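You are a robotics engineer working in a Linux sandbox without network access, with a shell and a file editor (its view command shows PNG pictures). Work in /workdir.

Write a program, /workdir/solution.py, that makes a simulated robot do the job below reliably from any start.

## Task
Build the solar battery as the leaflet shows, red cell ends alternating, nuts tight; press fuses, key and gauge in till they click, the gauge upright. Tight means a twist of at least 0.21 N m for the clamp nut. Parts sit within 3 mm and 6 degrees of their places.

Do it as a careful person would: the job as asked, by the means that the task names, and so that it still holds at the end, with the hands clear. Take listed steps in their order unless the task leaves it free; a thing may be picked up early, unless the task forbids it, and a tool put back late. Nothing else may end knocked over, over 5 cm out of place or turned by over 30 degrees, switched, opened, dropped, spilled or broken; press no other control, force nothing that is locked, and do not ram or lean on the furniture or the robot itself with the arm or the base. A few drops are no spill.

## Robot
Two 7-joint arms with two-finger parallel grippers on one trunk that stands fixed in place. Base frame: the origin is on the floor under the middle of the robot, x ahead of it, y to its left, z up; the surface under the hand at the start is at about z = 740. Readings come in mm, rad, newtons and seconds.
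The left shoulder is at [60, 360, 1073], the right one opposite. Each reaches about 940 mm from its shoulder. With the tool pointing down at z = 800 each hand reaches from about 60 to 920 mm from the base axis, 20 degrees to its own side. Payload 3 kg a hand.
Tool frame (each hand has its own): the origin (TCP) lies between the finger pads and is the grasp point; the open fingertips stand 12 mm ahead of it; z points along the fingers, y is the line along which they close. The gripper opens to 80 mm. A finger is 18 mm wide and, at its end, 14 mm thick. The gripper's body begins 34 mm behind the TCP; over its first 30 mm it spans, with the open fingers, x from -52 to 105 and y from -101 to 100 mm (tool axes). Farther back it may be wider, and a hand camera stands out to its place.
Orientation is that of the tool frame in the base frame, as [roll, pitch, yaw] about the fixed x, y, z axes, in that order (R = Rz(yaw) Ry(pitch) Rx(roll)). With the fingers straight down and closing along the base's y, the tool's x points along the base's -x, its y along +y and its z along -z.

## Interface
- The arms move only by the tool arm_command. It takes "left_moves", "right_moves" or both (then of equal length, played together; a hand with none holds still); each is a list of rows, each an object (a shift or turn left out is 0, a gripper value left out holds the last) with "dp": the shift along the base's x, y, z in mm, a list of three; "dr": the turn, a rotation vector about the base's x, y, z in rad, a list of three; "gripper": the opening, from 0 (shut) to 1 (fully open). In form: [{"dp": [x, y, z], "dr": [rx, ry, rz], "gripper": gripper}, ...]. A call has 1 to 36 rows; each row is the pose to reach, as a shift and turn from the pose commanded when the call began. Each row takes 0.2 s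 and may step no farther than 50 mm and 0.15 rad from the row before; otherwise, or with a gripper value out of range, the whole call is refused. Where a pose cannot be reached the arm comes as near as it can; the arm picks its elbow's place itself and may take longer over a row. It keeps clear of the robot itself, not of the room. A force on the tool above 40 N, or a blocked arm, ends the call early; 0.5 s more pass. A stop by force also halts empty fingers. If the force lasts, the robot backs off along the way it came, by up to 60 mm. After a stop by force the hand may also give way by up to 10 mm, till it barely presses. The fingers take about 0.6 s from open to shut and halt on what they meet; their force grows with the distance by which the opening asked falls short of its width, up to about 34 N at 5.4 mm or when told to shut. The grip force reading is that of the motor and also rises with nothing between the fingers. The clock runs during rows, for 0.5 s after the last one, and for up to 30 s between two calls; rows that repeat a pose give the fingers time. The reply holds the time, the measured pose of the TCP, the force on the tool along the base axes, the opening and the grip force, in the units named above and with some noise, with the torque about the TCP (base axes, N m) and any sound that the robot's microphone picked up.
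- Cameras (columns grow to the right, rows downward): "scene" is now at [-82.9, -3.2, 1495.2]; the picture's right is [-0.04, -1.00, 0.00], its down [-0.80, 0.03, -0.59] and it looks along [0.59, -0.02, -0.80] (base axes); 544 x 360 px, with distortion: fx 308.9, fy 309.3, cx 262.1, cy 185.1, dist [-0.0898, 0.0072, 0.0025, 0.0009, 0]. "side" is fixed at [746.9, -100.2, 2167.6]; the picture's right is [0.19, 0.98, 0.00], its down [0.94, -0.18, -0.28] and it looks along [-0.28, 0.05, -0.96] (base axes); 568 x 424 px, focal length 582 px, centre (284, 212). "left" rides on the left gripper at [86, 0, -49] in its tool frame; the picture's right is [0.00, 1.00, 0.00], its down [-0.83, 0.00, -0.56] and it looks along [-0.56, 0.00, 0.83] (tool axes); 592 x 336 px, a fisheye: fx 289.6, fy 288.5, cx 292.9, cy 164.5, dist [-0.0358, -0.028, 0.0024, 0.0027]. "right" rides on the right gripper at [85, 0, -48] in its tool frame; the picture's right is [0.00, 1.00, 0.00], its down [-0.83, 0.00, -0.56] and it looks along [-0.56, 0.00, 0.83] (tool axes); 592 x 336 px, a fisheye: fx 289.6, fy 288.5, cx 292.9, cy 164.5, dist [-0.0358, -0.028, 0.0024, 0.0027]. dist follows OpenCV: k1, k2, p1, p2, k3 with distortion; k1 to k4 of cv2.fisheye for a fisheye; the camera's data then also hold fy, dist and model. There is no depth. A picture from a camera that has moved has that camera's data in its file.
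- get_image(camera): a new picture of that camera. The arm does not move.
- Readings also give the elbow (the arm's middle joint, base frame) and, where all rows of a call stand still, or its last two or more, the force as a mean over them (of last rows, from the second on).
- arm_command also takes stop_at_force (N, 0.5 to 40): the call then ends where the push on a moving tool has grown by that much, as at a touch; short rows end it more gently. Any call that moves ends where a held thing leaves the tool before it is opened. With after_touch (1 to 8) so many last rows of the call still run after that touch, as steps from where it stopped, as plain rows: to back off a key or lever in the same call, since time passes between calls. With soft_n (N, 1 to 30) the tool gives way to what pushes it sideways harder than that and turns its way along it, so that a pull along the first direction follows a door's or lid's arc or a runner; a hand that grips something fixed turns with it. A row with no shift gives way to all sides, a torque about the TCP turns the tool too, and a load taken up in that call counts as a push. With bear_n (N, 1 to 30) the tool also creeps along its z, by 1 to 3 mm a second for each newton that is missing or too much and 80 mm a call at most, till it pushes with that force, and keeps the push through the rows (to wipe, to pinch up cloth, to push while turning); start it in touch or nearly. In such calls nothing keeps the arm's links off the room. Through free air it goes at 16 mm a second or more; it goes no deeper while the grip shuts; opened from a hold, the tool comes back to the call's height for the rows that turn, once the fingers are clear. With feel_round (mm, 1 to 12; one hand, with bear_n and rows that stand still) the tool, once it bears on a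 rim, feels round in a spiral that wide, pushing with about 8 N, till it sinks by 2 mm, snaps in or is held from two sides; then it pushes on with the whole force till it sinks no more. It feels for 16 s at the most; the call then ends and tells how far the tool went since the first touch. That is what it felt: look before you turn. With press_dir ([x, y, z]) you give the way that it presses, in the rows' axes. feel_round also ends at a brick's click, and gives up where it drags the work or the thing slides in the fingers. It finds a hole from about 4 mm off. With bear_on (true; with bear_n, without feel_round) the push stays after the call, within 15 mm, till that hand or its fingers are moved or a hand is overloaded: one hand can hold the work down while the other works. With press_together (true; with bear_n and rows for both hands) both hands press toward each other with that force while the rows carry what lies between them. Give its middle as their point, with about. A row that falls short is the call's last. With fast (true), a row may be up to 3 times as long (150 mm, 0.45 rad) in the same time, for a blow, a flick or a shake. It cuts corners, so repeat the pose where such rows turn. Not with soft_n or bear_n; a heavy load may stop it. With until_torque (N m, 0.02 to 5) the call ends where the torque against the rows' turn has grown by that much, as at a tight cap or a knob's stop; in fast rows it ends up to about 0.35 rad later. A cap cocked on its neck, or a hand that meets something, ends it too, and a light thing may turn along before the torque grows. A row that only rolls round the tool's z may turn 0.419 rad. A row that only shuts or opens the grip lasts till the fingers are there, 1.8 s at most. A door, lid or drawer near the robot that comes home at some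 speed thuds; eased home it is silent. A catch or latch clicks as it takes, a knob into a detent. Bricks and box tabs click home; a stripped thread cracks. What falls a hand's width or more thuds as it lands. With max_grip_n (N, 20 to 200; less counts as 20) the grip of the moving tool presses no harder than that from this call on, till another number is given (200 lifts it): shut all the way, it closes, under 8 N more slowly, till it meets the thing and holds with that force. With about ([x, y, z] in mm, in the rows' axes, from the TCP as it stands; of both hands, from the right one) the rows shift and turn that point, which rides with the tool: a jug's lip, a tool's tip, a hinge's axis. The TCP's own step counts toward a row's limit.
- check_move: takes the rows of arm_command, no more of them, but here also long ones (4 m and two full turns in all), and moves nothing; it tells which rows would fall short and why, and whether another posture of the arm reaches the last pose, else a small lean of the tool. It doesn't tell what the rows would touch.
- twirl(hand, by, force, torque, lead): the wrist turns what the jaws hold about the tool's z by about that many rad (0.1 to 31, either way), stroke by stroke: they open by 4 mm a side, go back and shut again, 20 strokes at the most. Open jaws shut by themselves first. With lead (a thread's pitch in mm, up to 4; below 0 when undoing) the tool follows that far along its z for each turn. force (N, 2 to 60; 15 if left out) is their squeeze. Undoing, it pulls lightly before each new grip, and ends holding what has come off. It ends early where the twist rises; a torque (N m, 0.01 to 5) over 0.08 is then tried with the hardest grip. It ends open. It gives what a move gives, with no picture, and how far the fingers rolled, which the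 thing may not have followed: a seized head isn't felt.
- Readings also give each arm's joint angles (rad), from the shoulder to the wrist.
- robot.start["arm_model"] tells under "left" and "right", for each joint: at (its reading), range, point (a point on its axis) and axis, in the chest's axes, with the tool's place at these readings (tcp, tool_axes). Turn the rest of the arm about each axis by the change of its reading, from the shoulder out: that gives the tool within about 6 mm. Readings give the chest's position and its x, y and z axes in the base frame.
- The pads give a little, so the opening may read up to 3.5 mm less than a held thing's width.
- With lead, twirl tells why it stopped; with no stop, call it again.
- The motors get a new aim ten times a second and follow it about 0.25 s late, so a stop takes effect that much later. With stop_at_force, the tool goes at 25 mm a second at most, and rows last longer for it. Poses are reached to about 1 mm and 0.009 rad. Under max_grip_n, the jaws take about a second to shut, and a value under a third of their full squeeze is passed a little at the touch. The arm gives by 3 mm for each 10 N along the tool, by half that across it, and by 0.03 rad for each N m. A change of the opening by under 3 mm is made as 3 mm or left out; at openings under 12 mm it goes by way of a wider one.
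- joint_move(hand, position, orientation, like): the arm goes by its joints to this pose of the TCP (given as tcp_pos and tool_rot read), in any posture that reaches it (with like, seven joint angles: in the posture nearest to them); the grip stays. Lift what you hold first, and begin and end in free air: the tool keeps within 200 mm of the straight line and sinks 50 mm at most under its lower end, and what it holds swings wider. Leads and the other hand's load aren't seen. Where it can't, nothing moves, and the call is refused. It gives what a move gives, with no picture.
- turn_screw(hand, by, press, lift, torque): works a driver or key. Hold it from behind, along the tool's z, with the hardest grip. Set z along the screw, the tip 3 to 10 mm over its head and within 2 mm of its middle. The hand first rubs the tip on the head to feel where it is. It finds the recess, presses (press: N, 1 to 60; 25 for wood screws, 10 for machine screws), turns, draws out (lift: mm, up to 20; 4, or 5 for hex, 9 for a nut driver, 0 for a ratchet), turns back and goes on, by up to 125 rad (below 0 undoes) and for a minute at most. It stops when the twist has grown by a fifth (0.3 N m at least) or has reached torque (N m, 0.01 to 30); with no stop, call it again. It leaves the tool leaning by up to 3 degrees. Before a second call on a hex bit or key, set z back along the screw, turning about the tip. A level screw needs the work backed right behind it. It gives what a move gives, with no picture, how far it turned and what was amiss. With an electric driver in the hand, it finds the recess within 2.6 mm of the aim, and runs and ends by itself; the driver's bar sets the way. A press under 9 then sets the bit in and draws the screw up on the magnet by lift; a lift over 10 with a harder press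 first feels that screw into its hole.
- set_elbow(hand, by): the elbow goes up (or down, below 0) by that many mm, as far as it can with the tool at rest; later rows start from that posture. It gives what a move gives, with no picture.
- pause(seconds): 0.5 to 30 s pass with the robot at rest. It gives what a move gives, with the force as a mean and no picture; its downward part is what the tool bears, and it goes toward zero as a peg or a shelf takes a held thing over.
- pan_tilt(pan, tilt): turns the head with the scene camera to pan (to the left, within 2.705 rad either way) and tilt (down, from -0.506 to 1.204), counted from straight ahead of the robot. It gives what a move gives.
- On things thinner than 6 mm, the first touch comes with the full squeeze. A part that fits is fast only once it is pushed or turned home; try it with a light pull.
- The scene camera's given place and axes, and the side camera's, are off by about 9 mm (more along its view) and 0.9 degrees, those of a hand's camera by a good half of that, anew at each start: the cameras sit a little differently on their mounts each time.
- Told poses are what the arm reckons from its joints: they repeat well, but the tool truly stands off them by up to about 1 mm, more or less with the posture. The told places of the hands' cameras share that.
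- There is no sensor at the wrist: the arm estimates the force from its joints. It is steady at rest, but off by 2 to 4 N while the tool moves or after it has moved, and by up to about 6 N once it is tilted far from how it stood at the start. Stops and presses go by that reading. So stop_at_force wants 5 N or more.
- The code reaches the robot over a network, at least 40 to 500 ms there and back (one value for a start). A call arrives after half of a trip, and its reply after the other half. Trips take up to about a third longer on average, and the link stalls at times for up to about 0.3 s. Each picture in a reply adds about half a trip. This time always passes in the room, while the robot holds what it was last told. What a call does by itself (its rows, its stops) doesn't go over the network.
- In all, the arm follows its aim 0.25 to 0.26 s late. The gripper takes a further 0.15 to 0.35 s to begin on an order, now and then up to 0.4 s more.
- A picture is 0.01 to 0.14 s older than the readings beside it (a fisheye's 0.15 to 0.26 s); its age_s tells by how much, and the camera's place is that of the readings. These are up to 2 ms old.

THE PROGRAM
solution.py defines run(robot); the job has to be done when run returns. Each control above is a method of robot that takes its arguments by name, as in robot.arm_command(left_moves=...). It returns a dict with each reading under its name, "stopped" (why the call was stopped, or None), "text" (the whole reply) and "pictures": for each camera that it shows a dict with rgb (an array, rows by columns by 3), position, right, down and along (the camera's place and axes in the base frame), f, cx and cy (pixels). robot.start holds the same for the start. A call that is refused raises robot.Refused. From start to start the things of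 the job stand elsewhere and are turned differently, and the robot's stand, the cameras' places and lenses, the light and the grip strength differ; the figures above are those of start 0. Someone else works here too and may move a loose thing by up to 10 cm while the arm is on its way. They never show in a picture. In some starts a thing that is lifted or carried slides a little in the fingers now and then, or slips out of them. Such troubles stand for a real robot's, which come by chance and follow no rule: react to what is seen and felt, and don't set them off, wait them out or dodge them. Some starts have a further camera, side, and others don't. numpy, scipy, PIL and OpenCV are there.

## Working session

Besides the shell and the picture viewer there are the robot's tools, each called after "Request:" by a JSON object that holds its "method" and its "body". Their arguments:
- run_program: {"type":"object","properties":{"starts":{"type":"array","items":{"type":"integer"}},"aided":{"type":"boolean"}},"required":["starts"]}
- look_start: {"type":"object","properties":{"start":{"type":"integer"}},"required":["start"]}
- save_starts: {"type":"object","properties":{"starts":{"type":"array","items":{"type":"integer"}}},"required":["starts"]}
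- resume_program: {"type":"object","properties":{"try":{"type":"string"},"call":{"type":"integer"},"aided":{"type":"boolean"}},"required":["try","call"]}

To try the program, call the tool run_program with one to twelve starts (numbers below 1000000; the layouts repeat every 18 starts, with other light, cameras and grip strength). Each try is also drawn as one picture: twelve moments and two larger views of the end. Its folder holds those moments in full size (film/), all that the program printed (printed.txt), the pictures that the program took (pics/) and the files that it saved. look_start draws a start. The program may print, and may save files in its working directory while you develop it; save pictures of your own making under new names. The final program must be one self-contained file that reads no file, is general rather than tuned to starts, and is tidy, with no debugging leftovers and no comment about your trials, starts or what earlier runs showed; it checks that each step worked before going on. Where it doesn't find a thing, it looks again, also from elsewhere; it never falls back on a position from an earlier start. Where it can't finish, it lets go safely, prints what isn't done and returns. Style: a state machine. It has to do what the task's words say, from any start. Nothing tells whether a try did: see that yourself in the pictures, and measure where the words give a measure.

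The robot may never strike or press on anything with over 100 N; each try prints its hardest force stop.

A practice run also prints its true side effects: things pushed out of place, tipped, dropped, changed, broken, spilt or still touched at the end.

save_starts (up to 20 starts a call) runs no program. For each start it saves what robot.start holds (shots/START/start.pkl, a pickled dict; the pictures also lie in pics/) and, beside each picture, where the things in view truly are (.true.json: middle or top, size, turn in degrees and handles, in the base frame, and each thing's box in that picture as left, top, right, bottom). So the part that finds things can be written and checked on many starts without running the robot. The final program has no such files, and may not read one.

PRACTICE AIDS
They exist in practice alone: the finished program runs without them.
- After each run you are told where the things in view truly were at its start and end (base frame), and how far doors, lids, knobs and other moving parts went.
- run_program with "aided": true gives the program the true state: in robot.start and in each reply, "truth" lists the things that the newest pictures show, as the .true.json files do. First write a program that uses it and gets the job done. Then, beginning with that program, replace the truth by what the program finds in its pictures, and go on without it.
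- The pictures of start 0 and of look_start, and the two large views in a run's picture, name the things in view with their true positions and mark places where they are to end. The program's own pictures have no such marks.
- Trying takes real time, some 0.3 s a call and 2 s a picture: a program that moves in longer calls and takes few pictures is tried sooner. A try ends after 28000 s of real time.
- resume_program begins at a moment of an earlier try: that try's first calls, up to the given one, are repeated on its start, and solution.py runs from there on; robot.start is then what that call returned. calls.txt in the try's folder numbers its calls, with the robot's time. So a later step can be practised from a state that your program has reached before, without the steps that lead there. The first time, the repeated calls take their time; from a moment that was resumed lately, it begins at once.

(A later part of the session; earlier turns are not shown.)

```bash
cd /workdir && cat src/c_hand.py src/d_vision.py
```

```text
# ---------------------------------------------------------------- the hand's own shape, in its tool frame

CAMERA_PLACE, CAMERA_PITCH = np.array([86.0, 0.0, -49.0]), 0.597
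CAMERA_AXIS = np.array([-math.sin(CAMERA_PITCH), 0.0, math.cos(CAMERA_PITCH)])
FINGERTIP, FULL_OPENING = 12.0, 80.0
FINGER_MARGIN, BODY_MARGIN = 1.0, 5.0


class Hull:
    """A convex piece of the hand, given by cross sections (z, x from, x to, y from, y to) from the front back.

    side tells which finger it moves with, 0 for none.
    """

    def __init__(self, *sections, side=0):
        self.side, self.margin = side, FINGER_MARGIN if side else BODY_MARGIN
        corners = np.array([(x, y, z) for z, x0, x1, y0, y1 in sections for x in (x0, x1) for y in (y0, y1)], float)
        self.planes = np.unique(ConvexHull(corners).equations.round(5), axis=0)
        self.middle = (corners.min(0) + corners.max(0)) / 2
        self.radius = length(corners - self.middle).max()
        step = 3.5 if side else 9
        rings = [ring for a, b in zip(sections, sections[1:])
                 for ring in np.linspace(a, b, math.ceil(np.abs(np.subtract(a, b)).max() / step) + 1)]
        points = np.unique(np.vstack([lattice(fenced(*sorted(r[1:3]), step), fenced(*sorted(r[3:]), step), r[:1])
                                      for r in rings]), axis=0)
        self.skin = points[self.distance(points) > -2]

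    def distance(self, points):
        return (points @ self.planes[:, :3].T + self.planes[:, 3]).max(-1)

    def hides(self, points, eye, margin):
        height = self.planes[:, :3] @ eye + self.planes[:, 3] - margin
        slope = (points - eye) @ self.planes[:, :3].T
        t = -height / np.where(np.abs(slope) < 1e-9, 1e-9, slope)
        enter, leave = np.where(slope < 0, t, 0).max(1), np.where(slope >= 0, t, 1).min(1)
        return enter < np.minimum(leave, 1)

    def placed(self, T, opening):
        return T @ pose(Y * self.side * opening / 2)


FINGERS = [Hull(*[(z, -x, x, side * y0, side * y1) for z, x, y0, y1 in piece], side=side) for side in (-1, 1) for piece in (
    [(FINGERTIP, 9, 0, 14), (-6, 9.5, 0, 14)],
    [(-6, 9.5, 6, 14), (-23, 10.5, 11, 24.5), (-34, 10.5, 11, 24.5)])]
PALM = Hull((-33, -11, 11, -91, 91), (-48, -15, 15, -102, 102), (-72, -21, 21, -104, 104), (-140, -24, 24, -92, 92))
HAND = [*FINGERS, PALM,
        Hull((-41, -53, -28, -18, 18), (-86, -53, -28, -18, 18)),
        Hull((-44, 86, 95, -14, 14), (-59, 69, 106, -14, 14), (-76, 72, 90, -14, 14)),
        Hull((-60, 68, 80, -6, 6), (-82, 20, 74, -6, 6), (-94, 20, 34, -6, 6)),
        Hull((-76, -32, 32, -32, 32), (-100, -44, 44, -44, 44), (-200, -46, 46, -46, 46))]
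HAND_SKIN = np.vstack([hull.skin for hull in HAND])
HAND_SIDES, HAND_MARGINS = np.vstack([np.tile([hull.side, hull.margin], (len(hull.skin), 1)) for hull in HAND]).T


def hand_points(T, opening):
    return apply(T, HAND_SKIN + np.outer(HAND_SIDES, Y) * opening / 2)

# ---------------------------------------------------------------- pictures

def ramp(value, zero, one):
    return np.clip((value - zero) / (one - zero), 0, 1)


def band(value, a, b, c, d):
    return ramp(value, a, b) * ramp(value, d, c)


class Lens:
    """What is learnt about one camera: how it truly sits on its mount, and how it shows the table's green."""

    def __init__(self):
        self.mount = np.zeros(6)
        self.greens = []

    def balance(self, rgb):
        hue, saturation, value = cv2.split(cv2.cvtColor(rgb, cv2.COLOR_RGB2HSV))
        table = (hue > 38) & (hue < 80) & (saturation > 35) & (value > 30) & (value < 215)
        if table.mean() > 0.08 or not self.greens:
            self.greens.append(np.median(rgb[table], 0) if table.any() else np.array([92.0, 110.0, 84.0]))
        cast = np.median([g / g[1] for g in self.greens], 0)
        return np.array([0.835, 1.0, 0.765]) / cast * 110 / np.median([g[1] for g in self.greens])


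class View:
    """A picture and the camera that took it. hands are the (pose, opening) of the hands that may hide things."""

    def __init__(self, picture, lens, hands=()):
        self.lens = lens
        self.image = (picture["rgb"] * lens.balance(picture["rgb"])).astype(np.float32)
        u, _, vt = np.linalg.svd(np.array([picture["right"], picture["down"], picture["along"]], float).T)
        self.told = pose(picture["position"], u @ vt)
        self.focal = np.array([picture["f"], picture.get("fy", picture["f"])], float)
        self.centre = np.array([picture["cx"], picture["cy"]], float)
        self.dist = np.array(picture.get("dist", np.zeros(5)), float)
        self.fisheye = picture.get("model") == "fisheye"
        self.hulls = []
        for T, opening in hands:
            own = length(apply(T, CAMERA_PLACE) - self.eye) < 30
            if own or length(T[:3, 3] - self.eye) < 400 or not self.fisheye:
                self.hulls += [(hull.placed(T, opening), hull) for hull in ([*FINGERS, PALM] if own else HAND)]

    @property
    def T(self):
        return self.told @ pose(self.lens.mount[:3], rot(self.lens.mount[3:]))

    @property
    def eye(self):
        return apply(self.told, self.lens.mount[:3])

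    def project(self, points):
        """Pixels of the points; those outside the lens's field fall far outside the picture."""
        q = apply(inv(self.T), points)
        k, radius = self.dist, length(q[..., :2])
        off_axis = np.arctan2(radius, q[..., 2])
        if self.fisheye:
            t2 = off_axis ** 2
            bent = off_axis * (1 + t2 * (k[0] + t2 * (k[1] + t2 * (k[2] + t2 * k[3]))))
            m = q[..., :2] * (bent / np.maximum(radius, 1e-9))[..., None]
        else:
            x, y = (q[..., i] / np.maximum(q[..., 2], 1) for i in (0, 1))
            r2 = x * x + y * y
            g = 1 + r2 * (k[0] + r2 * (k[1] + r2 * k[4]))
            m = np.stack([x * g + 2 * k[2] * x * y + k[3] * (r2 + 2 * x * x),
                          y * g + k[2] * (r2 + 2 * y * y) + 2 * k[3] * x * y], -1)
        return np.where((off_axis < 0.98)[..., None], m * self.focal + self.centre, -1000.0)

    def slopes(self, points):
        """The points' pixels, and how these change per mm along each base axis."""
        pixels = self.project(points + np.vstack([np.zeros(3), 0.01 * np.eye(3)])[:, None])
        return pixels[0], np.moveaxis(pixels[1:] - pixels[0], 0, -1) / 0.01

    def inside(self, pixels, border=3):
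        rows, columns = self.image.shape[:2]
        return np.all((pixels > border) & (pixels < [columns - 1 - border, rows - 1 - border]), -1)

    def sees(self, points, things=(), margin=1.5):
        """Which points are in the picture and hidden neither by a hand nor by one of the things."""
        seen, eye = self.inside(self.project(points)), self.eye
        if not seen.any():
            return seen
        middle = points[seen].mean(0)
        extent, way = length(points[seen] - middle).max() + margin, middle - eye

        def in_the_way(centre, radius):
            t = min(max((centre - eye) @ way / (way @ way), 0), 1)
            return math.dist(centre, eye + t * way) < radius + extent * min(1, 1.3 * t + 0.2)

        for T, hull in self.hulls:
            if in_the_way(apply(T, hull.middle), hull.radius):
                seen[seen] = ~hull.hides(apply(inv(T), points[seen]), apply(inv(T), eye), margin)
        for thing in things:
            if in_the_way(thing.middle, thing.shape.radius):
                seen[seen] = ~thing.hides(points[seen], eye)
        return seen

    def covered(self, things, colours=None):
        """The pixels that the hands and the things take up; if colours are given, only their pieces in those."""
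        mask = np.zeros(self.image.shape[:2], np.uint8)
        clouds = [apply(thing.T, wire) for thing in things for colour, wire in thing.shape.wires
                  if colours is None or colour in colours]
        clouds += [apply(T, hull.skin) for T, hull in self.hulls if hull is not PALM]
        for cloud in clouds:
            pixels = self.project(cloud)
            pixels = np.rint(pixels[pixels[:, 0] > -1000]).astype(np.int32)
            if len(pixels) > 2:
                cv2.fillConvexPoly(mask, cv2.convexHull(pixels), 1)
        return cv2.dilate(mask, np.ones((5, 5), np.uint8)) > 0

    @cached_property
    def colours(self):
        """For each pixel, how well it fits each of COLOURS, from 0 to 255."""
        rgb = cv2.GaussianBlur(self.image, (0, 0), 0.7)
        hue = (cv2.cvtColor(rgb, cv2.COLOR_RGB2HSV)[..., 0] + 60) % 360 - 60
        value = rgb.max(-1)
        depth = (value - rgb.min(-1)) / (value + 10)
        green = (rgb[..., 1] - (rgb[..., 0] + rgb[..., 2]) / 2) / (value + 50)
        plain = ramp(depth * (value + 10) / (value + 25), 0.27, 0.19) * ramp(green, 0.085, 0.055)
        fits = {"table": band(hue, 68, 82, 165, 185) * ramp(green, 0.045, 0.08),
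                "red": band(hue, -35, -22, 9, 15) * ramp(depth, 0.22, 0.36),
                "orange": band(hue, 9, 15, 36, 44) * ramp(depth, 0.4, 0.54),
                "yellow": band(hue, 32, 39, 54, 60) * ramp(depth, 0.38, 0.52),
                "lime": band(hue, 47, 54, 72, 82) * ramp(depth, 0.3, 0.42),
                "blue": band(hue, 180, 195, 240, 255) * ramp(depth, 0.26, 0.4),
                "wood": band(hue, 8, 15, 38, 48) * band(depth, 0.18, 0.28, 0.58, 0.7),
                "black": np.maximum(plain * ramp(value, 95, 70), ramp(value, 58, 40) * ramp(depth, 0.45, 0.35)),
                "grey": plain * band(value, 25, 45, 150, 185),
                "white": plain * ramp(value, 95, 135),
                "brass": band(hue, 12, 22, 65, 80) * ramp(depth, 0.15, 0.3),
                "metal": plain * ramp(value, 45, 75)}
        return (255 * np.stack([fits[colour] for colour in COLOURS])).astype(np.uint8)

    @cached_property
    def ridges(self):
        """For each pixel, the edges near it: a complex number whose angle is twice that of their normal."""
        rgb = cv2.GaussianBlur(self.image, (0, 0), 0.7)
        rise = cv2.Sobel(rgb, -1, 1, 0, scale=0.125) + 1j * cv2.Sobel(rgb, -1, 0, 1, scale=0.125)
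        doubled = np.sum(rise ** 2, -1) / (25 + 0.25 * rgb.mean(-1)) ** 2
        doubled *= ramp(np.sqrt(np.abs(doubled)), 0.05, 0.3) / (np.abs(doubled) + 1e-9)
        return ndimage.gaussian_filter(doubled, 1.0).astype(np.complex64)

    def index(self, pixels):
        rows, columns = self.image.shape[:2]
        return tuple(np.clip(pixels[..., k] + 0.5, 0, size - 1).astype(int) for k, size in ((1, rows), (0, columns)))

    def likeness(self, pixels, paints):
        """How well the pixels fit the colours of these numbers, from 0 to 1."""
        return self.colours[(paints, *self.index(pixels))] / 255.0

    def sample(self, pixels):
        flat = pixels.reshape(len(pixels), -1, 2).astype(np.float32)
        colours = cv2.remap(self.image, flat, None, cv2.INTER_CUBIC, borderMode=cv2.BORDER_REPLICATE)
        return colours.reshape(*pixels.shape[:-1], 3)


# ---------------------------------------------------------------- poses from edges

@dataclass
class Edges:
    """A model's edge points in one view: how far off the picture's edges lie, in pixels across each edge."""
    points: np.ndarray
    slope: np.ndarray
    offset: np.ndarray
    trust: np.ndarray


def edge_points(view, shape, T, others):
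    """The shape's edge points that the view should show, with their pixels, slopes and directions in the picture."""
    local, tangents = shape.contours(apply(inv(T), view.eye))
    points = apply(T, local)
    seen = view.sees(points + 0.5 * unit(view.eye - points), others)
    points, tangents = points[seen], tangents[seen] @ T[:3, :3].T
    pixels, slopes = view.slopes(points)
    along, scale = np.einsum("nij,nj->ni", slopes, tangents), np.abs(slopes).max((1, 2), initial=0)
    keep = (length(along) > 0.25 * scale) & (scale < 20)
    return points[keep], pixels[keep], slopes[keep], unit(along[keep])


def ridge_match(shape, T, views, others, shifts, most=300):
    """For each shift of the pose, how well the shape's edges lie near like edges of the pictures."""
    total, count = np.zeros(len(shifts)), 1
    for view in views:
        points, pixels, slopes, along = edge_points(view, shape, T, others)
        k = thinned(np.arange(len(points)), most)
        near = view.ridges[view.index(pixels[k] + moved(slopes[k], shifts))]
        total, count = total - (near @ (along[k] @ [1, -1j]) ** 2).real, count + len(k)
    return total / count


def moved(slopes, shifts):
    """How far each of the shifts takes each point in the picture."""
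    return (shifts @ slopes.reshape(-1, 3).T).reshape(len(shifts), -1, 2)


def thinned(items, most):
    if len(items) <= most:
        return items
    return items[np.unique((np.arange(most) * 0.61803 % 1 * len(items)).astype(int))]


def snapped(shape, T, views, others, shifts, turns):
    """The best by its edges among the pose's shifts and turns about the vertical."""
    poses = [turned(T, Z * turn, apply(T, shape.middle)) for turn in turns]
    scores = np.array([ridge_match(shape, P, views, others, shifts) for P in poses])
    turn, shift = np.unravel_index(scores.argmax(), scores.shape)
    return shifted(poses[turn], shifts[shift])


def find_edges(view, shape, T, others, reach):
    """Looks up to reach pixels to both sides of each edge point that the view should show."""
    points, pixels, slopes, along = edge_points(view, shape, T, others)
    if len(points) < 3:
        return Edges(np.zeros((0, 3)), np.zeros((0, 3)), np.zeros(0), np.zeros(0))
    across = along[:, ::-1] * [1, -1]
    steps = np.arange(-round(2 * reach) - 3, round(2 * reach) + 4) / 2
    grid = (pixels[:, None, None] + steps[:, None, None] * across[:, None, None]
            + np.array([-1.0, 0.0, 1.0])[:, None] * along[:, None, None])
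    profile = ndimage.gaussian_filter1d(view.sample(grid).mean(2), 0.8, axis=1, mode="nearest")
    change = length(profile[:, 2:] - profile[:, :-2])
    before, here, after, steps = change[:, :-2], change[:, 1:-1], change[:, 2:], steps[2:-2]
    contrast = here / (25 + 0.25 * profile[:, 2:-2].mean(-1))
    merit = np.sqrt(contrast) * np.exp(-0.5 * (steps / (0.8 * reach)) ** 2) * ((here >= before) & (here > after))
    pick = np.arange(len(points)), merit.argmax(1)
    bend = np.minimum(before[pick] - 2 * here[pick] + after[pick], -1e-6)
    offset = steps[pick[1]] + 0.5 * np.clip(0.5 * (before[pick] - after[pick]) / bend, -0.5, 0.5)
    trust = ramp(contrast[pick], 0.06, 0.35) * (merit[pick] > 0)
    return Edges(points, np.einsum("ni,nij->nj", across, slopes), offset, trust)


def weights(edges, reach):
    """Edges that lie far off count less, and so do those down at the table, where shadows pass for edges."""
    clear = 0.05 + ramp(edges.points[:, 2] - TABLE_Z, 1.5, 4)
    return edges.trust * clear / (1 + (edges.offset / (0.3 * reach)) ** 2) ** 2


@dataclass
class Leeway:
    """How far a pose may be from what was expected: shifts along and turns about some axes."""
    shift: tuple
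    turn: tuple
    axes: np.ndarray = field(default_factory=lambda: np.eye(3))

    def stiffness(self):
        frame = np.kron(np.eye(2), self.axes)
        return frame @ np.diag(1 / np.square([*self.shift, *self.turn])) @ frame.T


STANDING = Leeway((30, 30, 0.15), (0.001, 0.001, 0.5))
LOOSE = Leeway((10, 10, 4), (0.2, 0.2, 0.3))
MOUNT_SPREAD = np.array([8, 8, 15, 0.02, 0.02, 0.02])
UNCALIBRATED = Leeway((30, 30, 10), (0.01, 0.01, 0.5))


def pose_rows(edges, middle):
    return np.hstack([edges.slope, np.cross(edges.points - middle, edges.slope)])


def pose_error(shape, T, expected):
    return np.r_[apply(T, shape.middle) - apply(expected, shape.middle), rotvec(T @ inv(expected))]


def nudged(shape, T, step):
    return shifted(turned(T, step[3:], apply(T, shape.middle)), step[:3])


def fit(shape, expected, views, leeway, others=(), reaches=(5, 4, 3, 2, 2, 1.5, 1.5)):
    """The pose near the expected one at which the shape's edges lie best on those in the views."""
    T, stiffness = expected, leeway.stiffness()
    for reach in reaches:
        normal, pull = stiffness.copy(), -stiffness @ pose_error(shape, T, expected)
        for view in views:
            edges = find_edges(view, shape, T, others, reach)
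            rows = pose_rows(edges, apply(T, shape.middle))
            weighted = rows.T * weights(edges, reach)
            normal += weighted @ rows
            pull += weighted @ edges.offset
        T = nudged(shape, T, np.linalg.solve(normal, pull))
    return T


def edge_match(shape, T, views, others=()):
    """The share of the shape's edge points in sight that lie on an edge of the picture, and their number."""
    found = [find_edges(view, shape, T, others, 2) for view in views]
    hits = np.concatenate([e.trust * np.exp(-0.5 * (e.offset / 0.7) ** 2) for e in found])
    return hits.sum() / max(len(hits), 1), len(hits)


def calibrate(lens, views, things, reaches):
    """Fits a camera's mount together with the standing things that its views show."""
    starts, n = [thing.T for thing in things], len(things)
    mount_stiffness = np.diag(1 / MOUNT_SPREAD ** 2)
    for reach in reaches:
        normal, pull = np.zeros((6 * n + 6, 6 * n + 6)), np.zeros(6 * n + 6)
        normal[:6, :6], pull[:6] = mount_stiffness, -mount_stiffness @ lens.mount
        for k, (thing, start) in enumerate(zip(things, starts)):
            own = np.arange(6 * k + 6, 6 * k + 12)
            stiffness = Leeway((30, 30, 0.5), (0.001, 0.001, 0.5)).stiffness()
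            normal[np.ix_(own, own)] += stiffness
            pull[own] -= stiffness @ pose_error(thing.shape, thing.T, start)
            for view in views:
                edges = find_edges(view, thing.shape, thing.T, [t for t in things if t is not thing], reach)
                of_mount = -pose_rows(edges, view.eye) @ np.kron(np.eye(2), view.told[:3, :3])
                rows, used = np.hstack([of_mount, pose_rows(edges, thing.middle)]), np.r_[0:6, own]
                weighted = rows.T * weights(edges, reach)
                normal[np.ix_(used, used)] += weighted @ rows
                pull[used] += weighted @ edges.offset
        step = np.linalg.solve(normal, pull)
        lens.mount = lens.mount + step[:6]
        for k, thing in enumerate(things):
            thing.T = nudged(thing.shape, thing.T, step[6 * k + 6:6 * k + 12])


# ---------------------------------------------------------------- poses from colour

def colour_match(shape, T, views, others=(), shifts=np.zeros((1, 3)), most=260):
    """For each shift of the pose: the pixels that have the shape's colours, and the pixels that it covers."""
    good, covered = np.zeros(len(shifts)), 0.0
    for view in views:
        eye = apply(inv(T), view.eye)
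        facing = np.sum(unit(eye - shape.skin) * shape.normal, 1)
        k = thinned(np.flatnonzero(facing > 0.1), most)
        stride = np.sum(facing > 0.1) / max(len(k), 1)
        k = k[~shape.hides(shape.skin[k] + 0.3 * shape.normal[k], eye)]
        points = apply(T, shape.skin[k] + 0.3 * shape.normal[k])
        seen = view.sees(points, others)
        if seen.any():
            k, points = k[seen], points[seen]
            pixels, slopes = view.slopes(points)
            area = stride * shape.area[k] * facing[k] * (view.focal[0] / length(points - view.eye)) ** 2
            good += view.likeness(pixels + moved(slopes, shifts), shape.paint[k]) @ area
            covered += area.sum()
    return good, covered


def resting(shape, axes, at, level):
    """The pose in which the shape, turned so, lies on a level with its middle over a point."""
    T = pose(axes=axes)
    return shifted(T, [*(at[:2] - apply(T, shape.middle)[:2]), level - apply(T, shape.hull)[:, 2].min()])


def placements(shape, rest, at, level, views, others, radius, turns):
    """The shape in one of its rests at each turn about the vertical, shifted to where its colours fit best."""
    stride = max(radius / 5, 1.5)
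    shifts = lattice(*[np.arange(-radius, radius + 0.1, stride)] * 2, [0])
    found = []
    for turn in turns:
        T = resting(shape, rot(Z * turn) @ rest, at, level)
        good, covered = colour_match(shape, T, views, others, shifts)
        found.append((2 * good.max() - covered, shifted(T, shifts[good.argmax()])))
    return found


def find_case(view):
    """The case's rough pose, from its grey deck and dark pockets amid the table; None if the view doesn't show it."""
    grid = lattice(np.arange(200, 950, 5.0), np.arange(-500, 550, 5.0), [TABLE_Z + 36])
    pixels = view.project(grid)
    maps = {c: (view.likeness(pixels, COLOURS.index(c)) * view.inside(pixels)).reshape(150, -1)
            for c in ("table", "grey", "black")}
    maps["pocket"], maps["around"] = maps["black"] * (1 - maps["grey"] / 2), 1 - np.maximum(maps["grey"], maps["black"])
    around = lattice(*[np.arange(-200, 201, 5.0)] * 2, [0])
    guesses = []
    for turn in np.arange(-0.8, 0.81, 0.08):
        x, y, _ = (around @ rot(Z * turn)).T
        body = (np.abs(x + 38) < 75) & (np.abs(y) < 125)
        pockets = (np.abs(x) < 27) & (np.abs(y) < 80)
        zones = {"grey": body & ~pockets, "pocket": pockets, "around": ~body & (np.abs(x + 45) < 110) & (np.abs(y) < 150)}
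        score = np.prod([cv2.filter2D(maps[c], -1, zone.reshape(81, 81) / zone.sum()) for c, zone in zones.items()], 0)
        guesses.append((score.max(), pose([*grid[score.argmax(), :2], TABLE_Z], rot(Z * turn))))
    T = max(guesses, key=lambda guess: guess[0])[1]
    shifts = lattice(*[np.arange(-24, 25, 3.0)] * 2, np.arange(-18, 19, 6.0))
    T = snapped(CASE, T, [view], (), shifts, np.arange(-0.2, 0.21, 0.025))
    T = fit(CASE, T, [view], UNCALIBRATED, reaches=(3, 3, 2, 2, 2))
    match, count = edge_match(CASE, T, [view])
    return T if match > 0.45 and count > 300 else None


def calibrate_on_case(lens, views):
    """Finds how a hand camera sits on its mount, from views of the case from several sides. Returns its pose."""
    lens.mount = np.zeros(6)
    corners = lattice((-113, 37), (-125, 125), (DECK,))
    sightings = [(view, T) for view in views if (T := find_case(view)) is not None]
    if len(sightings) < 3:
        raise Trouble("the hand's camera doesn't show the case")
    pixels = [view.project(apply(T, corners)) for view, T in sightings]

    def standing(p):
        return pose([p[6], p[7], TABLE_Z], rot(Z * p[8]))

    def misfit(p):
        lens.mount = p[:6]
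        off = [view.project(apply(standing(p), corners)) - seen for (view, _), seen in zip(sightings, pixels)]
        return np.r_[np.clip(off, -200, 200).ravel(), p[:6] / MOUNT_SPREAD]

    first = sightings[0][1]
    best = least_squares(misfit, np.r_[np.zeros(6), first[:2, 3], heading(first)], loss="soft_l1", x_scale="jac").x
    lens.mount, case = best[:6], Thing(CASE, standing(best))
    calibrate(lens, views, [case], (3, 3, 2, 2, 1.5, 1.5, 1.5))
    if edge_match(CASE, case.T, views)[0] < 0.55:
        raise Trouble("the views of the case don't agree")
    return case.T
```

```bash
cd /workdir && cat src/e_arm.py src/f_room.py src/g_finder.py
```

```text
# ---------------------------------------------------------------- an arm

ROW_SHIFT, ROW_TURN, MOST_ROWS = 45.0, 0.135, 36
WRIST_RADIUS, GIVE = 62.0, 0.33


def yaw_and_tilt(T):
    """A tool's orientation as a turn about the vertical from DOWN, followed by a tilt."""
    tilt = swing(-Z, T[:3, 2])
    return heading(rot(-tilt) @ T[:3, :3] @ DOWN), tilt


def between(A, B, winding=0, shift=ROW_SHIFT, turn=ROW_TURN):
    """Evenly spaced tool poses after A up to B; winding adds full turns about the vertical."""
    (yaw_a, tilt_a), (yaw_b, tilt_b) = yaw_and_tilt(A), yaw_and_tilt(B)
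    yaw, way = wrap(yaw_b - yaw_a) + 2 * PI * winding, B[:3, 3] - A[:3, 3]
    lean = max(length(tilt_a), length(tilt_b))
    swept = math.hypot(yaw, length(tilt_b - tilt_a)) * (1 + 0.25 * lean)
    n = max(1, math.ceil(length(way) / shift), math.ceil(swept / turn))
    return [pose(A[:3, 3] + way * t, rot(tilt_a + (tilt_b - tilt_a) * t) @ rot(Z * (yaw_a + yaw * t)) @ DOWN)
            for t in np.arange(1, n + 1) / n]


class Arm:
    def __init__(self, robot, name):
        self.robot, self.name, self.side = robot, name, 1 if name == "left" else -1
        model = robot.start["arm_model"][name]
        chest = pose(robot.start["chest position"], np.array(robot.start["chest axes"]).T)
        self.zero, self.limits = np.array(model["at"]), np.array(model["range"])
        self.pivots, self.axes = apply(chest, model["point"]), unit(model["axis"]) @ chest[:3, :3].T
        self.home = chest @ pose(model["tcp"], np.array(model["tool_axes"]).T)
        self.lens = Lens()
        self.held = self.grip = self.in_hand = None
        self.clicks = 0
        self.read(robot.start)
        ready = pose([460, 360 * self.side, 1075], DOWN)
        course = self.course(self.joints, self.T, ready)
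        self.ready = (course[1], ready) if course else (self.joints, self.T)

    def read(self, reply):
        own = {key[len(self.name) + 1:]: value for key, value in reply.items() if key.startswith(self.name + "_")}
        self.T = pose(own["tcp_pos"], Rotation.from_euler("xyz", own["tool_rot"]).as_matrix())
        self.joints, self.opening = np.array(own["joint angles"]), own["grip_width"]
        self.force, self.torque = np.array(own["contact_force"]), np.array(own["torque"])
        self.text = reply["text"]
        self.clicks += any(line.startswith("heard") and ("snap" in line or "click" in line) for line in self.text.split("\n"))
        if self.held:
            self.held.T = self.T @ self.in_hand

    def chain(self, joints):
        """The tool's pose at these joint angles, a point on each joint's axis, and the axes."""
        R, at, pivots, axes = np.eye(3), np.zeros(3), [], []
        for pivot, axis, turn in zip(self.pivots, self.axes, joints - self.zero):
            pivots.append(R @ pivot + at)
            axes.append(R @ axis)
            R = R @ rot(axis * turn)
            at = pivots[-1] - R @ pivot
        return pose(at, R) @ self.home, np.array(pivots), np.array(axes)

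    def wrist(self, joints):
        """The middles of balls that hold the wrist and the near half of the forearm."""
        T, pivots, axes = self.chain(joints)
        crank = np.linspace(pivots[5], apply(T, -Z * 215), 3)
        forearm = np.linspace(pivots[5], (pivots[5] + pivots[3]) / 2, 5)
        return np.vstack([crank, forearm + 45 * axes[5], forearm - 45 * axes[5]])

    def follow(self, joints, poses):
        """The joint angles after moving through the poses, or None if one is out of comfortable reach."""
        spare = np.array([0.15, 0.15, 0.15, 0.08, 0.15, 0.1, 0.25])
        low, high = np.minimum(self.limits[:, 0] + spare, joints), np.maximum(self.limits[:, 1] - spare, joints)
        low[3] = min(0.6, joints[3])
        for goal in poses:
            for _ in range(8):
                T, pivots, axes = self.chain(joints)
                error = np.r_[(goal[:3, 3] - T[:3, 3]) / 300, cv2.Rodrigues(goal[:3, :3] @ T[:3, :3].T)[0][:, 0]]
                if length(error) < 0.01:
                    break
                jacobian = np.hstack([np.cross(axes, T[:3, 3] - pivots) / 300, axes]).T
                step = jacobian.T @ np.linalg.solve(jacobian @ jacobian.T + 0.002 * np.eye(6), error)
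                joints = np.clip(joints + step, low, high)
            else:
                return None
        return joints

    def course(self, joints, A, B):
        """The winding by which the tool gets from A to B, and the joint angles there; None if there is no way."""
        turn = wrap(yaw_and_tilt(B)[0] - yaw_and_tilt(A)[0])
        for winding in (0, -int(np.sign(turn))):
            wrist = joints[6] + self.side * (turn + 2 * PI * winding)
            if self.limits[6, 0] - 1.5 < wrist < self.limits[6, 1] + 1.5:
                there = self.follow(joints, between(A, B, winding, 150, 0.5))
                if there is not None:
                    return winding, there
        return None

    def play(self, poses, opening=None, **options):
        """Moves through the poses. Returns why the robot stopped early, or None."""
        while poses:
            turns = np.cumsum([length(rotvec(b @ inv(a))) for a, b in zip([self.T] + poses, poses)])
            n = min(MOST_ROWS, int(np.searchsorted(turns, 3.0)))
            rows = [{"dp": (T[:3, 3] - self.T[:3, 3]).tolist(), "dr": rotvec(T @ inv(self.T)).tolist()} for T in poses[:n]]
            if opening is not None:
                rows[0]["gripper"] = float(np.clip(opening / FULL_OPENING, 0, 1))
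            reply = self.robot.arm_command(**{self.name + "_moves": rows}, **options)
            self.read(reply)
            if reply["stopped"] or "out of reach" in self.text:
                return reply["stopped"] or "out of reach"
            poses = poses[n:] and between(self.T, poses[n]) + poses[n + 1:]
        return None

    def travel(self, poses, opening=None):
        """Moves through free air and comes to rest."""
        stopped = self.play(poses + poses[-1:], opening)
        if stopped or length(self.T[:3, 3] - poses[-1][:3, 3]) > 12:
            raise Trouble(f"the {self.name} arm was stopped: {stopped or 'it fell short'}")

    def line(self, goal, opening=None, shift=ROW_SHIFT):
        self.travel(between(self.T, goal, shift=shift), opening)

    def usual_posture(self):
        """The joint angles that the planner expects at the tool's pose, if the arm has drifted away from them."""
        course = self.course(*self.ready, self.T)
        return course[1] if course and np.abs(course[1] - self.joints).max() > 0.35 else None

    def take_posture(self, joints, T):
        """Goes by the joints to a pose, in the posture nearest to these angles, if the robot allows it."""
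        orientation = Rotation.from_matrix(T[:3, :3]).as_euler("xyz")
        with suppress(self.robot.Refused):
            self.read(self.robot.joint_move(hand=self.name, position=T[:3, 3].tolist(),
                                            orientation=orientation.tolist(), like=joints.tolist()))

    def unwound(self, spare):
        """The tool's pose, rolled as far as it takes to have the last joint that far from its ends."""
        roll = np.clip(self.joints[6], self.limits[6, 0] + spare, self.limits[6, 1] - spare) - self.joints[6]
        return turned(self.T, self.chain(self.joints)[2][6] * roll, self.T[:3, 3])

    def fingers(self, opening):
        """Opens or shuts the fingers and waits for them."""
        self.play([self.T] * 3, opening)

    def touch(self, goal, force, step):
        """Goes slowly to a goal, or till it touches something. Tells whether it did."""
        return bool(self.play(between(self.T, goal, shift=step) + [goal], stop_at_force=force))

    def press(self, force, rows=6, **options):
        """Pushes straight down with a force, and eases off again."""
        self.play([self.T] * rows, bear_n=force, press_dir=[0, 0, -1], **options)
        self.play([shifted(self.T, Z * GIVE * max(0.0, self.force[2] - 2))] * 2)

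    def twirl(self, by, torque):
        """Screws down what stands between the fingers. Tells whether the torque was reached."""
        reply = self.robot.twirl(hand=self.name, by=by, force=20, torque=torque, lead=PITCH)
        self.read(reply)
        return "torque asked" in (reply["stopped"] or "")

    def wring(self, by):
        """Grips as hard as it can and screws down by a further angle."""
        self.fingers(0)
        self.play([turned(self.T, -Z * turn, self.T[:3, 3]) for turn in [*fenced(0, by, 0.04), by]])

    def has_lost(self):
        """Whether the fingers have closed over the place of what they held."""
        return self.opening < (4 if self.grip.rough else self.grip.width - 5)


# ---------------------------------------------------------------- room to move

FAR = 20.0


def gap_to(thing, points, margins=0.0):
    """How far the points stay from a thing beyond their margins, up to FAR."""
    local, shape = apply(inv(thing.T), points), thing.shape
    margins = np.broadcast_to(margins, len(points))
    near = np.all(np.abs(local - shape.middle) < shape.high - shape.middle + FAR + margins[:, None], 1)
    return (shape.distance(local[near]) - margins[near]).min(initial=FAR) if near.any() else FAR


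def things_gap(a, b):
    if length(a.middle - b.middle) > a.shape.radius + b.shape.radius + FAR:
        return FAR
    return min(gap_to(q, apply(p.T, p.shape.hull)) for p, q in ((a, b), (b, a)))


def clearance(T, opening, things):
    """The spare room of a hand amid the things and over the table; below 0 the pose is too tight."""
    points = hand_points(T, opening)
    low, high = points.min(0) - FAR, points.max(0) + FAR
    least = min(FAR, (points[:, 2] - TABLE_Z - HAND_MARGINS).min() + 6) if low[2] + FAR > TABLE_Z + 0.5 else -FAR
    for thing in things:
        middle, radius = thing.middle, thing.shape.radius
        if least > -8 and np.all((middle + radius > low) & (middle - radius < high)):
            under = points[:, 2] < middle[2] + radius + FAR
            least = min(least, gap_to(thing, points[under], HAND_MARGINS[under]))
    return least


def hands_clearance(A, opening_a, B, opening_b):
    """The spare room between two hands."""
    points, least = hand_points(A, opening_a), FAR
    for hull in HAND:
        local = apply(inv(hull.placed(B, opening_b)), points)
        near = length(local - hull.middle) < hull.radius + FAR
        least = (hull.distance(local[near]) - np.maximum(HAND_MARGINS[near], hull.margin)).min(initial=least)
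    return least


def wrist_clearance(arm, joints, things):
    """The spare room of an arm's wrist and forearm."""
    points = arm.wrist(joints)
    return min([points[:, 2].min() - TABLE_Z - WRIST_RADIUS] + [gap_to(thing, points, WRIST_RADIUS) for thing in things])


def top_of(thing):
    return apply(thing.T, thing.shape.hull)[:, 2].max()


def foot_of(thing):
    return apply(thing.T, thing.shape.hull)[:, 2].min()


def level_at(point, things):
    """The height of whatever is under a point."""
    level = TABLE_Z
    for thing in things:
        start, way = apply(inv(thing.T), [*point[:2], 2000]), -thing.T[2, :3]
        for solid in thing.shape.solids:
            enter, leave = solid.span(start, way)
            if leave > enter:
                level = max(level, 2000 - enter)
    return level


# ---------------------------------------------------------------- finding things

CHART_STEP = 5.0
CHART_X, CHART_Y = np.arange(150, 1000, CHART_STEP), np.arange(-750, 850, CHART_STEP)
LOOKALIKES = {"red": {"red", "orange"}, "orange": {"red", "orange", "wood", "brass"}, "blue": {"blue"},
              "yellow": {"yellow", "lime", "brass"}, "lime": {"yellow", "lime"}}


class Chart:
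    """What a set of views shows on the table beside the known things."""

    def __init__(self, views, things, on_table=None):
        self.views, self.things = views, list(things)
        self.open = [~view.covered(things) for view in views]
        self.on_table = self.table_top() if on_table is None else on_table

    def greenness(self):
        """For each point of the chart, how much it looks like the table, and how well it is seen."""
        found = self.votes(lattice(CHART_X, CHART_Y, [TABLE_Z]), [COLOURS.index("table")], self.open)
        return [chart.reshape(len(CHART_X), -1) for chart in found]

    def table_top(self):
        """Which points of the chart are on the table and not behind the leaflet."""
        points = lattice(CHART_X, CHART_Y, [TABLE_Z])
        green = points[ndimage.binary_opening(self.greenness()[0] > 0.6, iterations=2).ravel(), :2]
        outline = ConvexHull(green, qhull_options="QJ").equations if len(green) > 3 else np.array([[0, 0, 1.0]])
        on_table = (points[:, :2] @ outline[:, :2].T + outline[:, 2]).max(1) < -3
        for leaflet in (thing for thing in self.things if thing.shape is LEAFLET):
            local = apply(inv(leaflet.T), points)
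            on_table &= (local[:, 2] > 0) | (np.abs(local[:, 1]) > LEAFLET.high[1] + 8)
        return on_table

    def clutter(self):
        """Which points of the chart are taken up by things that are too broad for parts."""
        green, weight = self.greenness()
        core = ndimage.distance_transform_edt((green < 0.35) & (weight > 0.5) & self.on_table.reshape(green.shape))
        return ndimage.binary_dilation(core * CHART_STEP > 40, iterations=12).ravel()

    def votes(self, points, paints, masks):
        """How far the views agree that the points have one of these colours, and the weight of the views at each point."""
        total, weight = np.zeros(len(points)), np.full(len(points), 0.2)
        for view, unexplained in zip(self.views, masks):
            distance = length(points - view.eye)
            near = np.flatnonzero(distance < 520)
            pixels = view.project(points[near])
            index = view.index(pixels)
            share = view.inside(pixels) * unexplained[index] * np.minimum(300 / distance[near], 1.5) ** 2
            total[near] += share * np.max([view.colours[paint][index] for paint in paints], 0) / 255
            weight[near] += share
        return total / weight, weight

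    def spots(self, shape, rest, count, masks):
        """The places at which the views show most of the shape's colours."""
        lying = apply(resting(shape, rest, np.zeros(3), TABLE_Z), shape.hull)
        extent = np.ptp(lying, axis=0)
        points = lattice(CHART_X, CHART_Y, [TABLE_Z + max(0.6 * extent[2], extent[2] - 40)])
        painted = np.bincount(shape.paint, shape.area, len(COLOURS)) * [colour != "metal" for colour in COLOURS]
        chart = self.votes(points, np.flatnonzero(painted > 0.05 * shape.area.sum()), masks)[0].reshape(len(CHART_X), -1)
        inner, outer = (ndimage.gaussian_filter(chart, size / CHART_STEP).ravel()
                        for size in (0.25 * extent[:2].min(), 0.8 * extent[:2].max()))
        chart = (inner - outer) * self.on_table
        found, least = [], max(0.15, 0.35 * chart.max())
        while len(found) < count and chart.max() > least:
            found.append(points[chart.argmax()])
            chart[length(points - found[-1]) < 6 + 0.6 * extent[:2].max()] = 0
        return found

    def near(self, point):
        return best_views(self.views, point, self.things, 4) or self.views[-4:]

    def standing(self, shape, count):
        """Candidates for things of a shape that stand on the table as they usually do."""
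        return [examine(shape, shape.rests[0], at, TABLE_Z, near, self.things)
                for at in self.spots(shape, shape.rests[0], count + (2 if shape.radius > 50 else 4), self.open)
                if (near := best_views(self.views, at, self.things, 4))]

    def tumbled(self, shape, count):
        """Candidates for things of a shape that lie any way: also on other things, or propped up by them."""
        masks = [~view.covered(self.things, LOOKALIKES.get(shape.colour)) for view in self.views]
        found = []
        for k, rest in enumerate(shape.rests):
            for at in self.spots(shape, rest, count + 2, masks):
                top = level_at(at, self.things)
                levels = {TABLE_Z, top} | ({TABLE_Z + RACK_FLOOR} if shape is INSULATOR and k == 0 and top > TABLE_Z else set())
                for level in levels:
                    found.append(examine(shape, rest, at, level, self.near([*at[:2], top + 10]), self.things))
                    found[-1].quality -= 0.04 * (k > 0)
        found.sort(key=lambda thing: -thing.quality)
        if found and found[min(count, len(found)) - 1].quality < 0.75:
            found += [propped(thing, self.near(thing.middle + 10 * Z), self.things) for thing in found[:count + 5]]
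        return found

    def is_doubtful(self, thing, quality):
        """Whether a known thing is loose and the views bear it out less well than that."""
        others = [other for other in self.things if other is not thing]
        views = best_views(self.views, thing.middle, others, 4)
        return not thing.fixed and judged(thing.shape, thing.T, views, others).quality < quality - 0.1

    def take(self, pool, wanted, least=0.5):
        """Adds the best of the candidates to the known things, as far as they are wanted and there is room for them.

        A known thing has to make room if it seems to have been pushed away.
        """
        wanted = list(wanted)
        for thing in sorted(pool, key=lambda thing: -thing.quality):
            if thing.quality > least and thing.shape in wanted:
                rivals = [other for other in self.things if overlap(thing, other)]
                if all(rival not in pool and self.is_doubtful(rival, thing.quality) for rival in rivals):
                    wanted.remove(thing.shape)
                    self.things = [other for other in self.things if other not in rivals] + [thing]
        self.open = [~view.covered(self.things) for view in self.views]

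    def find(self, wanted):
        self.take([thing for shape, count in Counter(wanted).items() for thing in self.standing(shape, count)], wanted)

    def find_again(self, wanted, guesses):
        """Finds things that may lie any way. guesses are things as they may well be."""
        pool = [settled(guess, self.near(guess.middle + guess.shape.radius * Z), self.things)
                for guess in guesses if guess.shape in wanted]
        self.take(pool + [thing for shape, count in Counter(wanted).items() for thing in self.tumbled(shape, count)], wanted)


def best_views(views, point, things, count):
    """The nearest views that show a point, from different sides."""
    point = np.asarray(point)
    showing = [view for view in views if view.sees(point[None], things)[0] and view.inside(view.project(point), 12)]
    chosen = []
    while showing and len(chosen) < count:
        chosen.append(min(showing, key=lambda view: length(view.eye - point) * (1 + sum(
            0.5 * ramp(angle(view.eye - point, other.eye - point), 0.5, 0) for other in chosen))))
        showing.remove(chosen[-1])
    return chosen


def judged(shape, T, views, things):
    """The thing at this pose, with how well the views bear it out, from 0 to 1."""
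    good, covered = colour_match(shape, T, views, things)
    match, count = edge_match(shape, T, views, things)
    return Thing(shape, T, quality=math.sqrt(good[0] / (covered + 20) * match * count / (count + 6)))


def turns_of(shape, rest, step):
    """The turns about the vertical that give the shape, in this rest, a different look."""
    upright = abs(rest[2, 2]) > 0.99
    if upright and not shape.folds:
        return [0.0]
    return np.arange(0, 2 * PI / (shape.folds if upright else 1) - 1e-6, step)


def examine(shape, rest, at, level, views, things):
    """The shape at the pose near a place that suits the views best, when it lies in this rest."""
    step, radius = float(np.clip(9 / shape.radius, 0.08, PI / 10)), float(np.clip(0.7 * shape.radius, 12, 70))
    rough = sorted(placements(shape, rest, at, level, views, things, radius, turns_of(shape, rest, step)),
                   key=lambda placement: -placement[0])
    rival = next((T for _, T in rough if length(rotvec(T @ inv(rough[0][1]))) > 1), None)
    found = []
    for T in [rough[0][1]] + [rival] * (rival is not None):
        reach = np.arange(-3, 3.1) * max(1.0, radius / 15)
        turns = np.arange(-3, 4) * step / 2 if len(rough) > 1 else [0.0]
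        T = snapped(shape, T, views, things, lattice(reach, reach, [0]), turns)
        found.append(judged(shape, fit(shape, T, views, STANDING, things, (3, 2, 2, 1.5)), views, things))
    return max(found, key=lambda thing: thing.quality)


def settled(guess, views, things):
    """The thing at the pose near a guess, or a little over it, that suits the views best."""
    shifts = lattice(*[np.arange(-4, 4.1, 2)] * 2, np.arange(-2, 13, 2))
    T = snapped(guess.shape, guess.T, views, things, shifts, [0.0])
    thing = judged(guess.shape, fit(guess.shape, T, views, Leeway((3, 3, 3), (0.05, 0.05, 0.1)), things), views, things)
    return replace(thing, fitted=guess.fitted, quality=thing.quality + 0.03)


def propped(rough, views, things):
    """The thing at the pose, tilted any way from a rough one, that suits the views best."""
    shape, T = rough.shape, rough.T
    for turn, axis in itertools.product((0.4, 0.3, 0.2, 0.15, 0.1), (X, Y, Z)):
        shifts = lattice(*[np.arange(-2, 3) * turn * shape.radius / 4] * 3)
        poses = [turned(T, axis * turn * k, apply(T, shape.middle)) for k in (0, -1, 1)]
        scores = np.array([2 * good - covered for good, covered in (colour_match(shape, P, views, things, shifts) for P in poses)])
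        best, shift = np.unravel_index((scores - 0.01 * abs(scores.max()) * length(shifts)).argmax(), scores.shape)
        T = shifted(poses[best], shifts[shift])
    T = fit(shape, fit(shape, T, views, LOOSE, things), views, LOOSE, things)
    if shape is INSULATOR and T[2, 2] < 0:
        T = turned(T, T[:3, 0] * PI, apply(T, shape.middle))
    if not shape.folds and abs(T[2, 2]) < 0.9:
        T = T @ pose(axes=rot(Z * math.atan2(-T[2, 1], -T[2, 0])))
    thing = judged(shape, T, views, things)
    return replace(thing, quality=thing.quality - 0.07 - 0.05 * max(0, TABLE_Z - 1.5 - foot_of(thing)))


def is_gone(thing, view, others):
    """Whether the view shows the bare table where the thing should be."""
    points, paints = apply(thing.T, thinned(thing.shape.skin, 200)), thinned(thing.shape.paint, 200)
    seen, pixels = view.sees(points, others), view.project(points)
    bare = view.likeness(pixels, COLOURS.index("table")) - view.likeness(pixels, paints)
    return seen.mean() > 0.5 and bare[seen].mean() > 0.7


def in_fingers(part, tool, view):
    """A held part's pose: between the pads as before, unless the view shows that it has slid down."""
    shape, closing = part.shape, tool[:3, 1]
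    firm = fit(shape, part.T, [view], Leeway((0.3, 1, 0.05), (0.002, 0.002, 0.002), tool[:3, :3]), (), (5, 3, 2, 1.5, 1.5))
    fall = unit(closing * closing[2] - Z)
    shifts = np.outer(np.arange(2, 12.1), fall)
    poses = [turned(firm, closing * turn, tool[:3, 3]) for turn in (0, -0.03, 0.03, -0.06, 0.06)]
    scores = np.array([ridge_match(shape, T, [view], (), shifts) for T in poses])
    turn, shift = np.unravel_index(scores.argmax(), scores.shape)
    leeway = Leeway((0.3, 1, 2), (0.002, 0.02, 0.002), np.array([np.cross(closing, fall), closing, fall]).T)
    slid = fit(shape, shifted(poses[turn], shifts[shift]), [view], leeway, (), (3, 2, 1.5, 1.5))
    drop = pose_error(shape, slid, firm)[:3] @ fall
    gain = judged(shape, slid, [view], ()).quality - judged(shape, firm, [view], ()).quality
    note("in hand", getattr(view, "n", 0), pose_error(shape, inv(tool) @ firm, inv(tool) @ part.T)[:3].round(1), "slid", pose_error(shape, inv(tool) @ slid, inv(tool) @ firm)[[0, 2]].round(1), np.degrees(pose_error(shape, inv(tool) @ slid, inv(tool) @ firm)[4]).round(1), drop, judged(shape, firm, [view], ()).quality, gain, "SLID" * bool(drop > 2 and gain > 0.15))
    return slid if drop > 2 and gain > 0.15 else firm


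def overlap(a, b):
    """Whether two things can't both be where they seem to be."""
    if a.fitted and (b.fitted or b.shape is CASE) or (a.shape, b.shape) == (INSULATOR, RACK) and a.upright:
        return False
    thinnest = np.min([thing.shape.high - thing.shape.low for thing in (a, b)])
    return things_gap(a, b) < (-6 if b.shape is CASE else -3) or length(a.middle - b.middle) < thinnest / 2 + 6


def find_leaflet(views, case):
    """The leaflet, which leans back behind the case."""
    T = resting(LEAFLET, LEAFLET.rests[0], apply(case.T, [245, 0, 0]), TABLE_Z)
    views = sorted(views, key=lambda view: -view.sees(apply(T, LEAFLET.skin[::9])).sum())[:8]
    for step in (20, 8):
        shifts = lattice([0], np.arange(-6, 7) * step, [0])
        T = shifted(T, shifts[colour_match(LEAFLET, T, views, [case], shifts)[0].argmax()])
        T = snapped(LEAFLET, T, views, [case], lattice(*[np.arange(-7, 8) * 3] * 2, [0]), np.arange(-4, 5) * step / 500)
    return judged(LEAFLET, fit(LEAFLET, T, views, STANDING, [case]), views, [case])


def dial_ink(x, y):
    """How much red, green and blue the print takes from the gauge's dial: ticks, needle and lettering."""
    radius, bearing = np.hypot(x + 2.4, y), np.arctan2(y, x + 2.4)
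    ticks = sum(ramp(radius * np.abs(bearing - tick), 1.8, 0) for tick in np.linspace(-PI / 3, PI / 3, 9))
    ticks, red = ticks * band(radius, 9.6, 11.2, 12.8, 14.4), bearing > 0.65
    black = (ramp(radius * np.abs(wrap(bearing - PI / 3)), 1.8, 0) * ramp(radius, 11, 9.4)
             + 0.5 * band(x, -10.3, -8.8, -7, -5.5) * ramp(np.abs(y), 7.6, 6.1))
    return black[..., None] + ticks[..., None] * np.where(red[..., None], [-0.5, 1.5, 1.5], [1.3, 0.2, 1.1])


def dial_upward(T, views, things):
    """The gauge's pose turned so that x points up its dial: to the middle of the scale, away from the lettering."""
    turns = np.radians(np.arange(360))
    bearing, radius = np.meshgrid(turns, np.arange(2, 14, 0.5), indexing="ij")
    face = np.stack([radius * np.cos(bearing), radius * np.sin(bearing), np.full(radius.shape, GAUGE.high[2])], -1)
    ink, score = np.fft.rfft(dial_ink(face[..., 0], face[..., 1]), axis=0).conj(), np.zeros(len(turns))
    for view in views:
        seen = view.sees(apply(T, face.reshape(-1, 3)), things).reshape(radius.shape)
        if seen.mean() > 0.6:
            matches, eye = [], apply(inv(T), view.eye) - GAUGE.high * Z
            for shift in lattice(*[np.arange(-1.2, 1.3, 0.4)] * 2, [0]):
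                colours = view.sample(view.project(apply(T, face + shift)))
                dark = 1 - colours / np.percentile(colours[seen], 80, axis=0)
                dark = (dark - dark[seen].mean(0)) * (seen * radius)[..., None]
                matches.append(np.fft.irfft(np.sum(ink * np.fft.rfft(dark, axis=0), (1, 2))))
            score += np.max(matches, 0) * eye[2] ** 2 / length(eye) ** 3
    return T @ pose(axes=rot(Z * turns[score.argmax()]))


def head_found(T, views, things):
    """The cell's pose turned end for end, or about its length, if its red and black caps are seen that way."""
    poses = [turned(T, T[:3, :3] @ turn, apply(T, Z * 51)) for turn in (0 * X, PI * X, PI * Y, PI * Z)]
    shifts = np.outer(np.arange(-2, 3), T[:3, 2])
    matches = [colour_match(CELL_HEAD, P, views, things, shifts, 600) for P in poses]
    return poses[np.argmax([2 * good.max() - covered + 15 * (P is poses[0]) for P, (good, covered) in zip(poses, matches)])]


def oriented(thing, views, things):
    """The thing's pose, with the turns settled that its outline leaves open."""
    if thing.shape is GAUGE and thing.upright:
        return dial_upward(thing.T, views, things)
    return head_found(thing.T, views, things) if thing.shape is CELL else thing.T
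```

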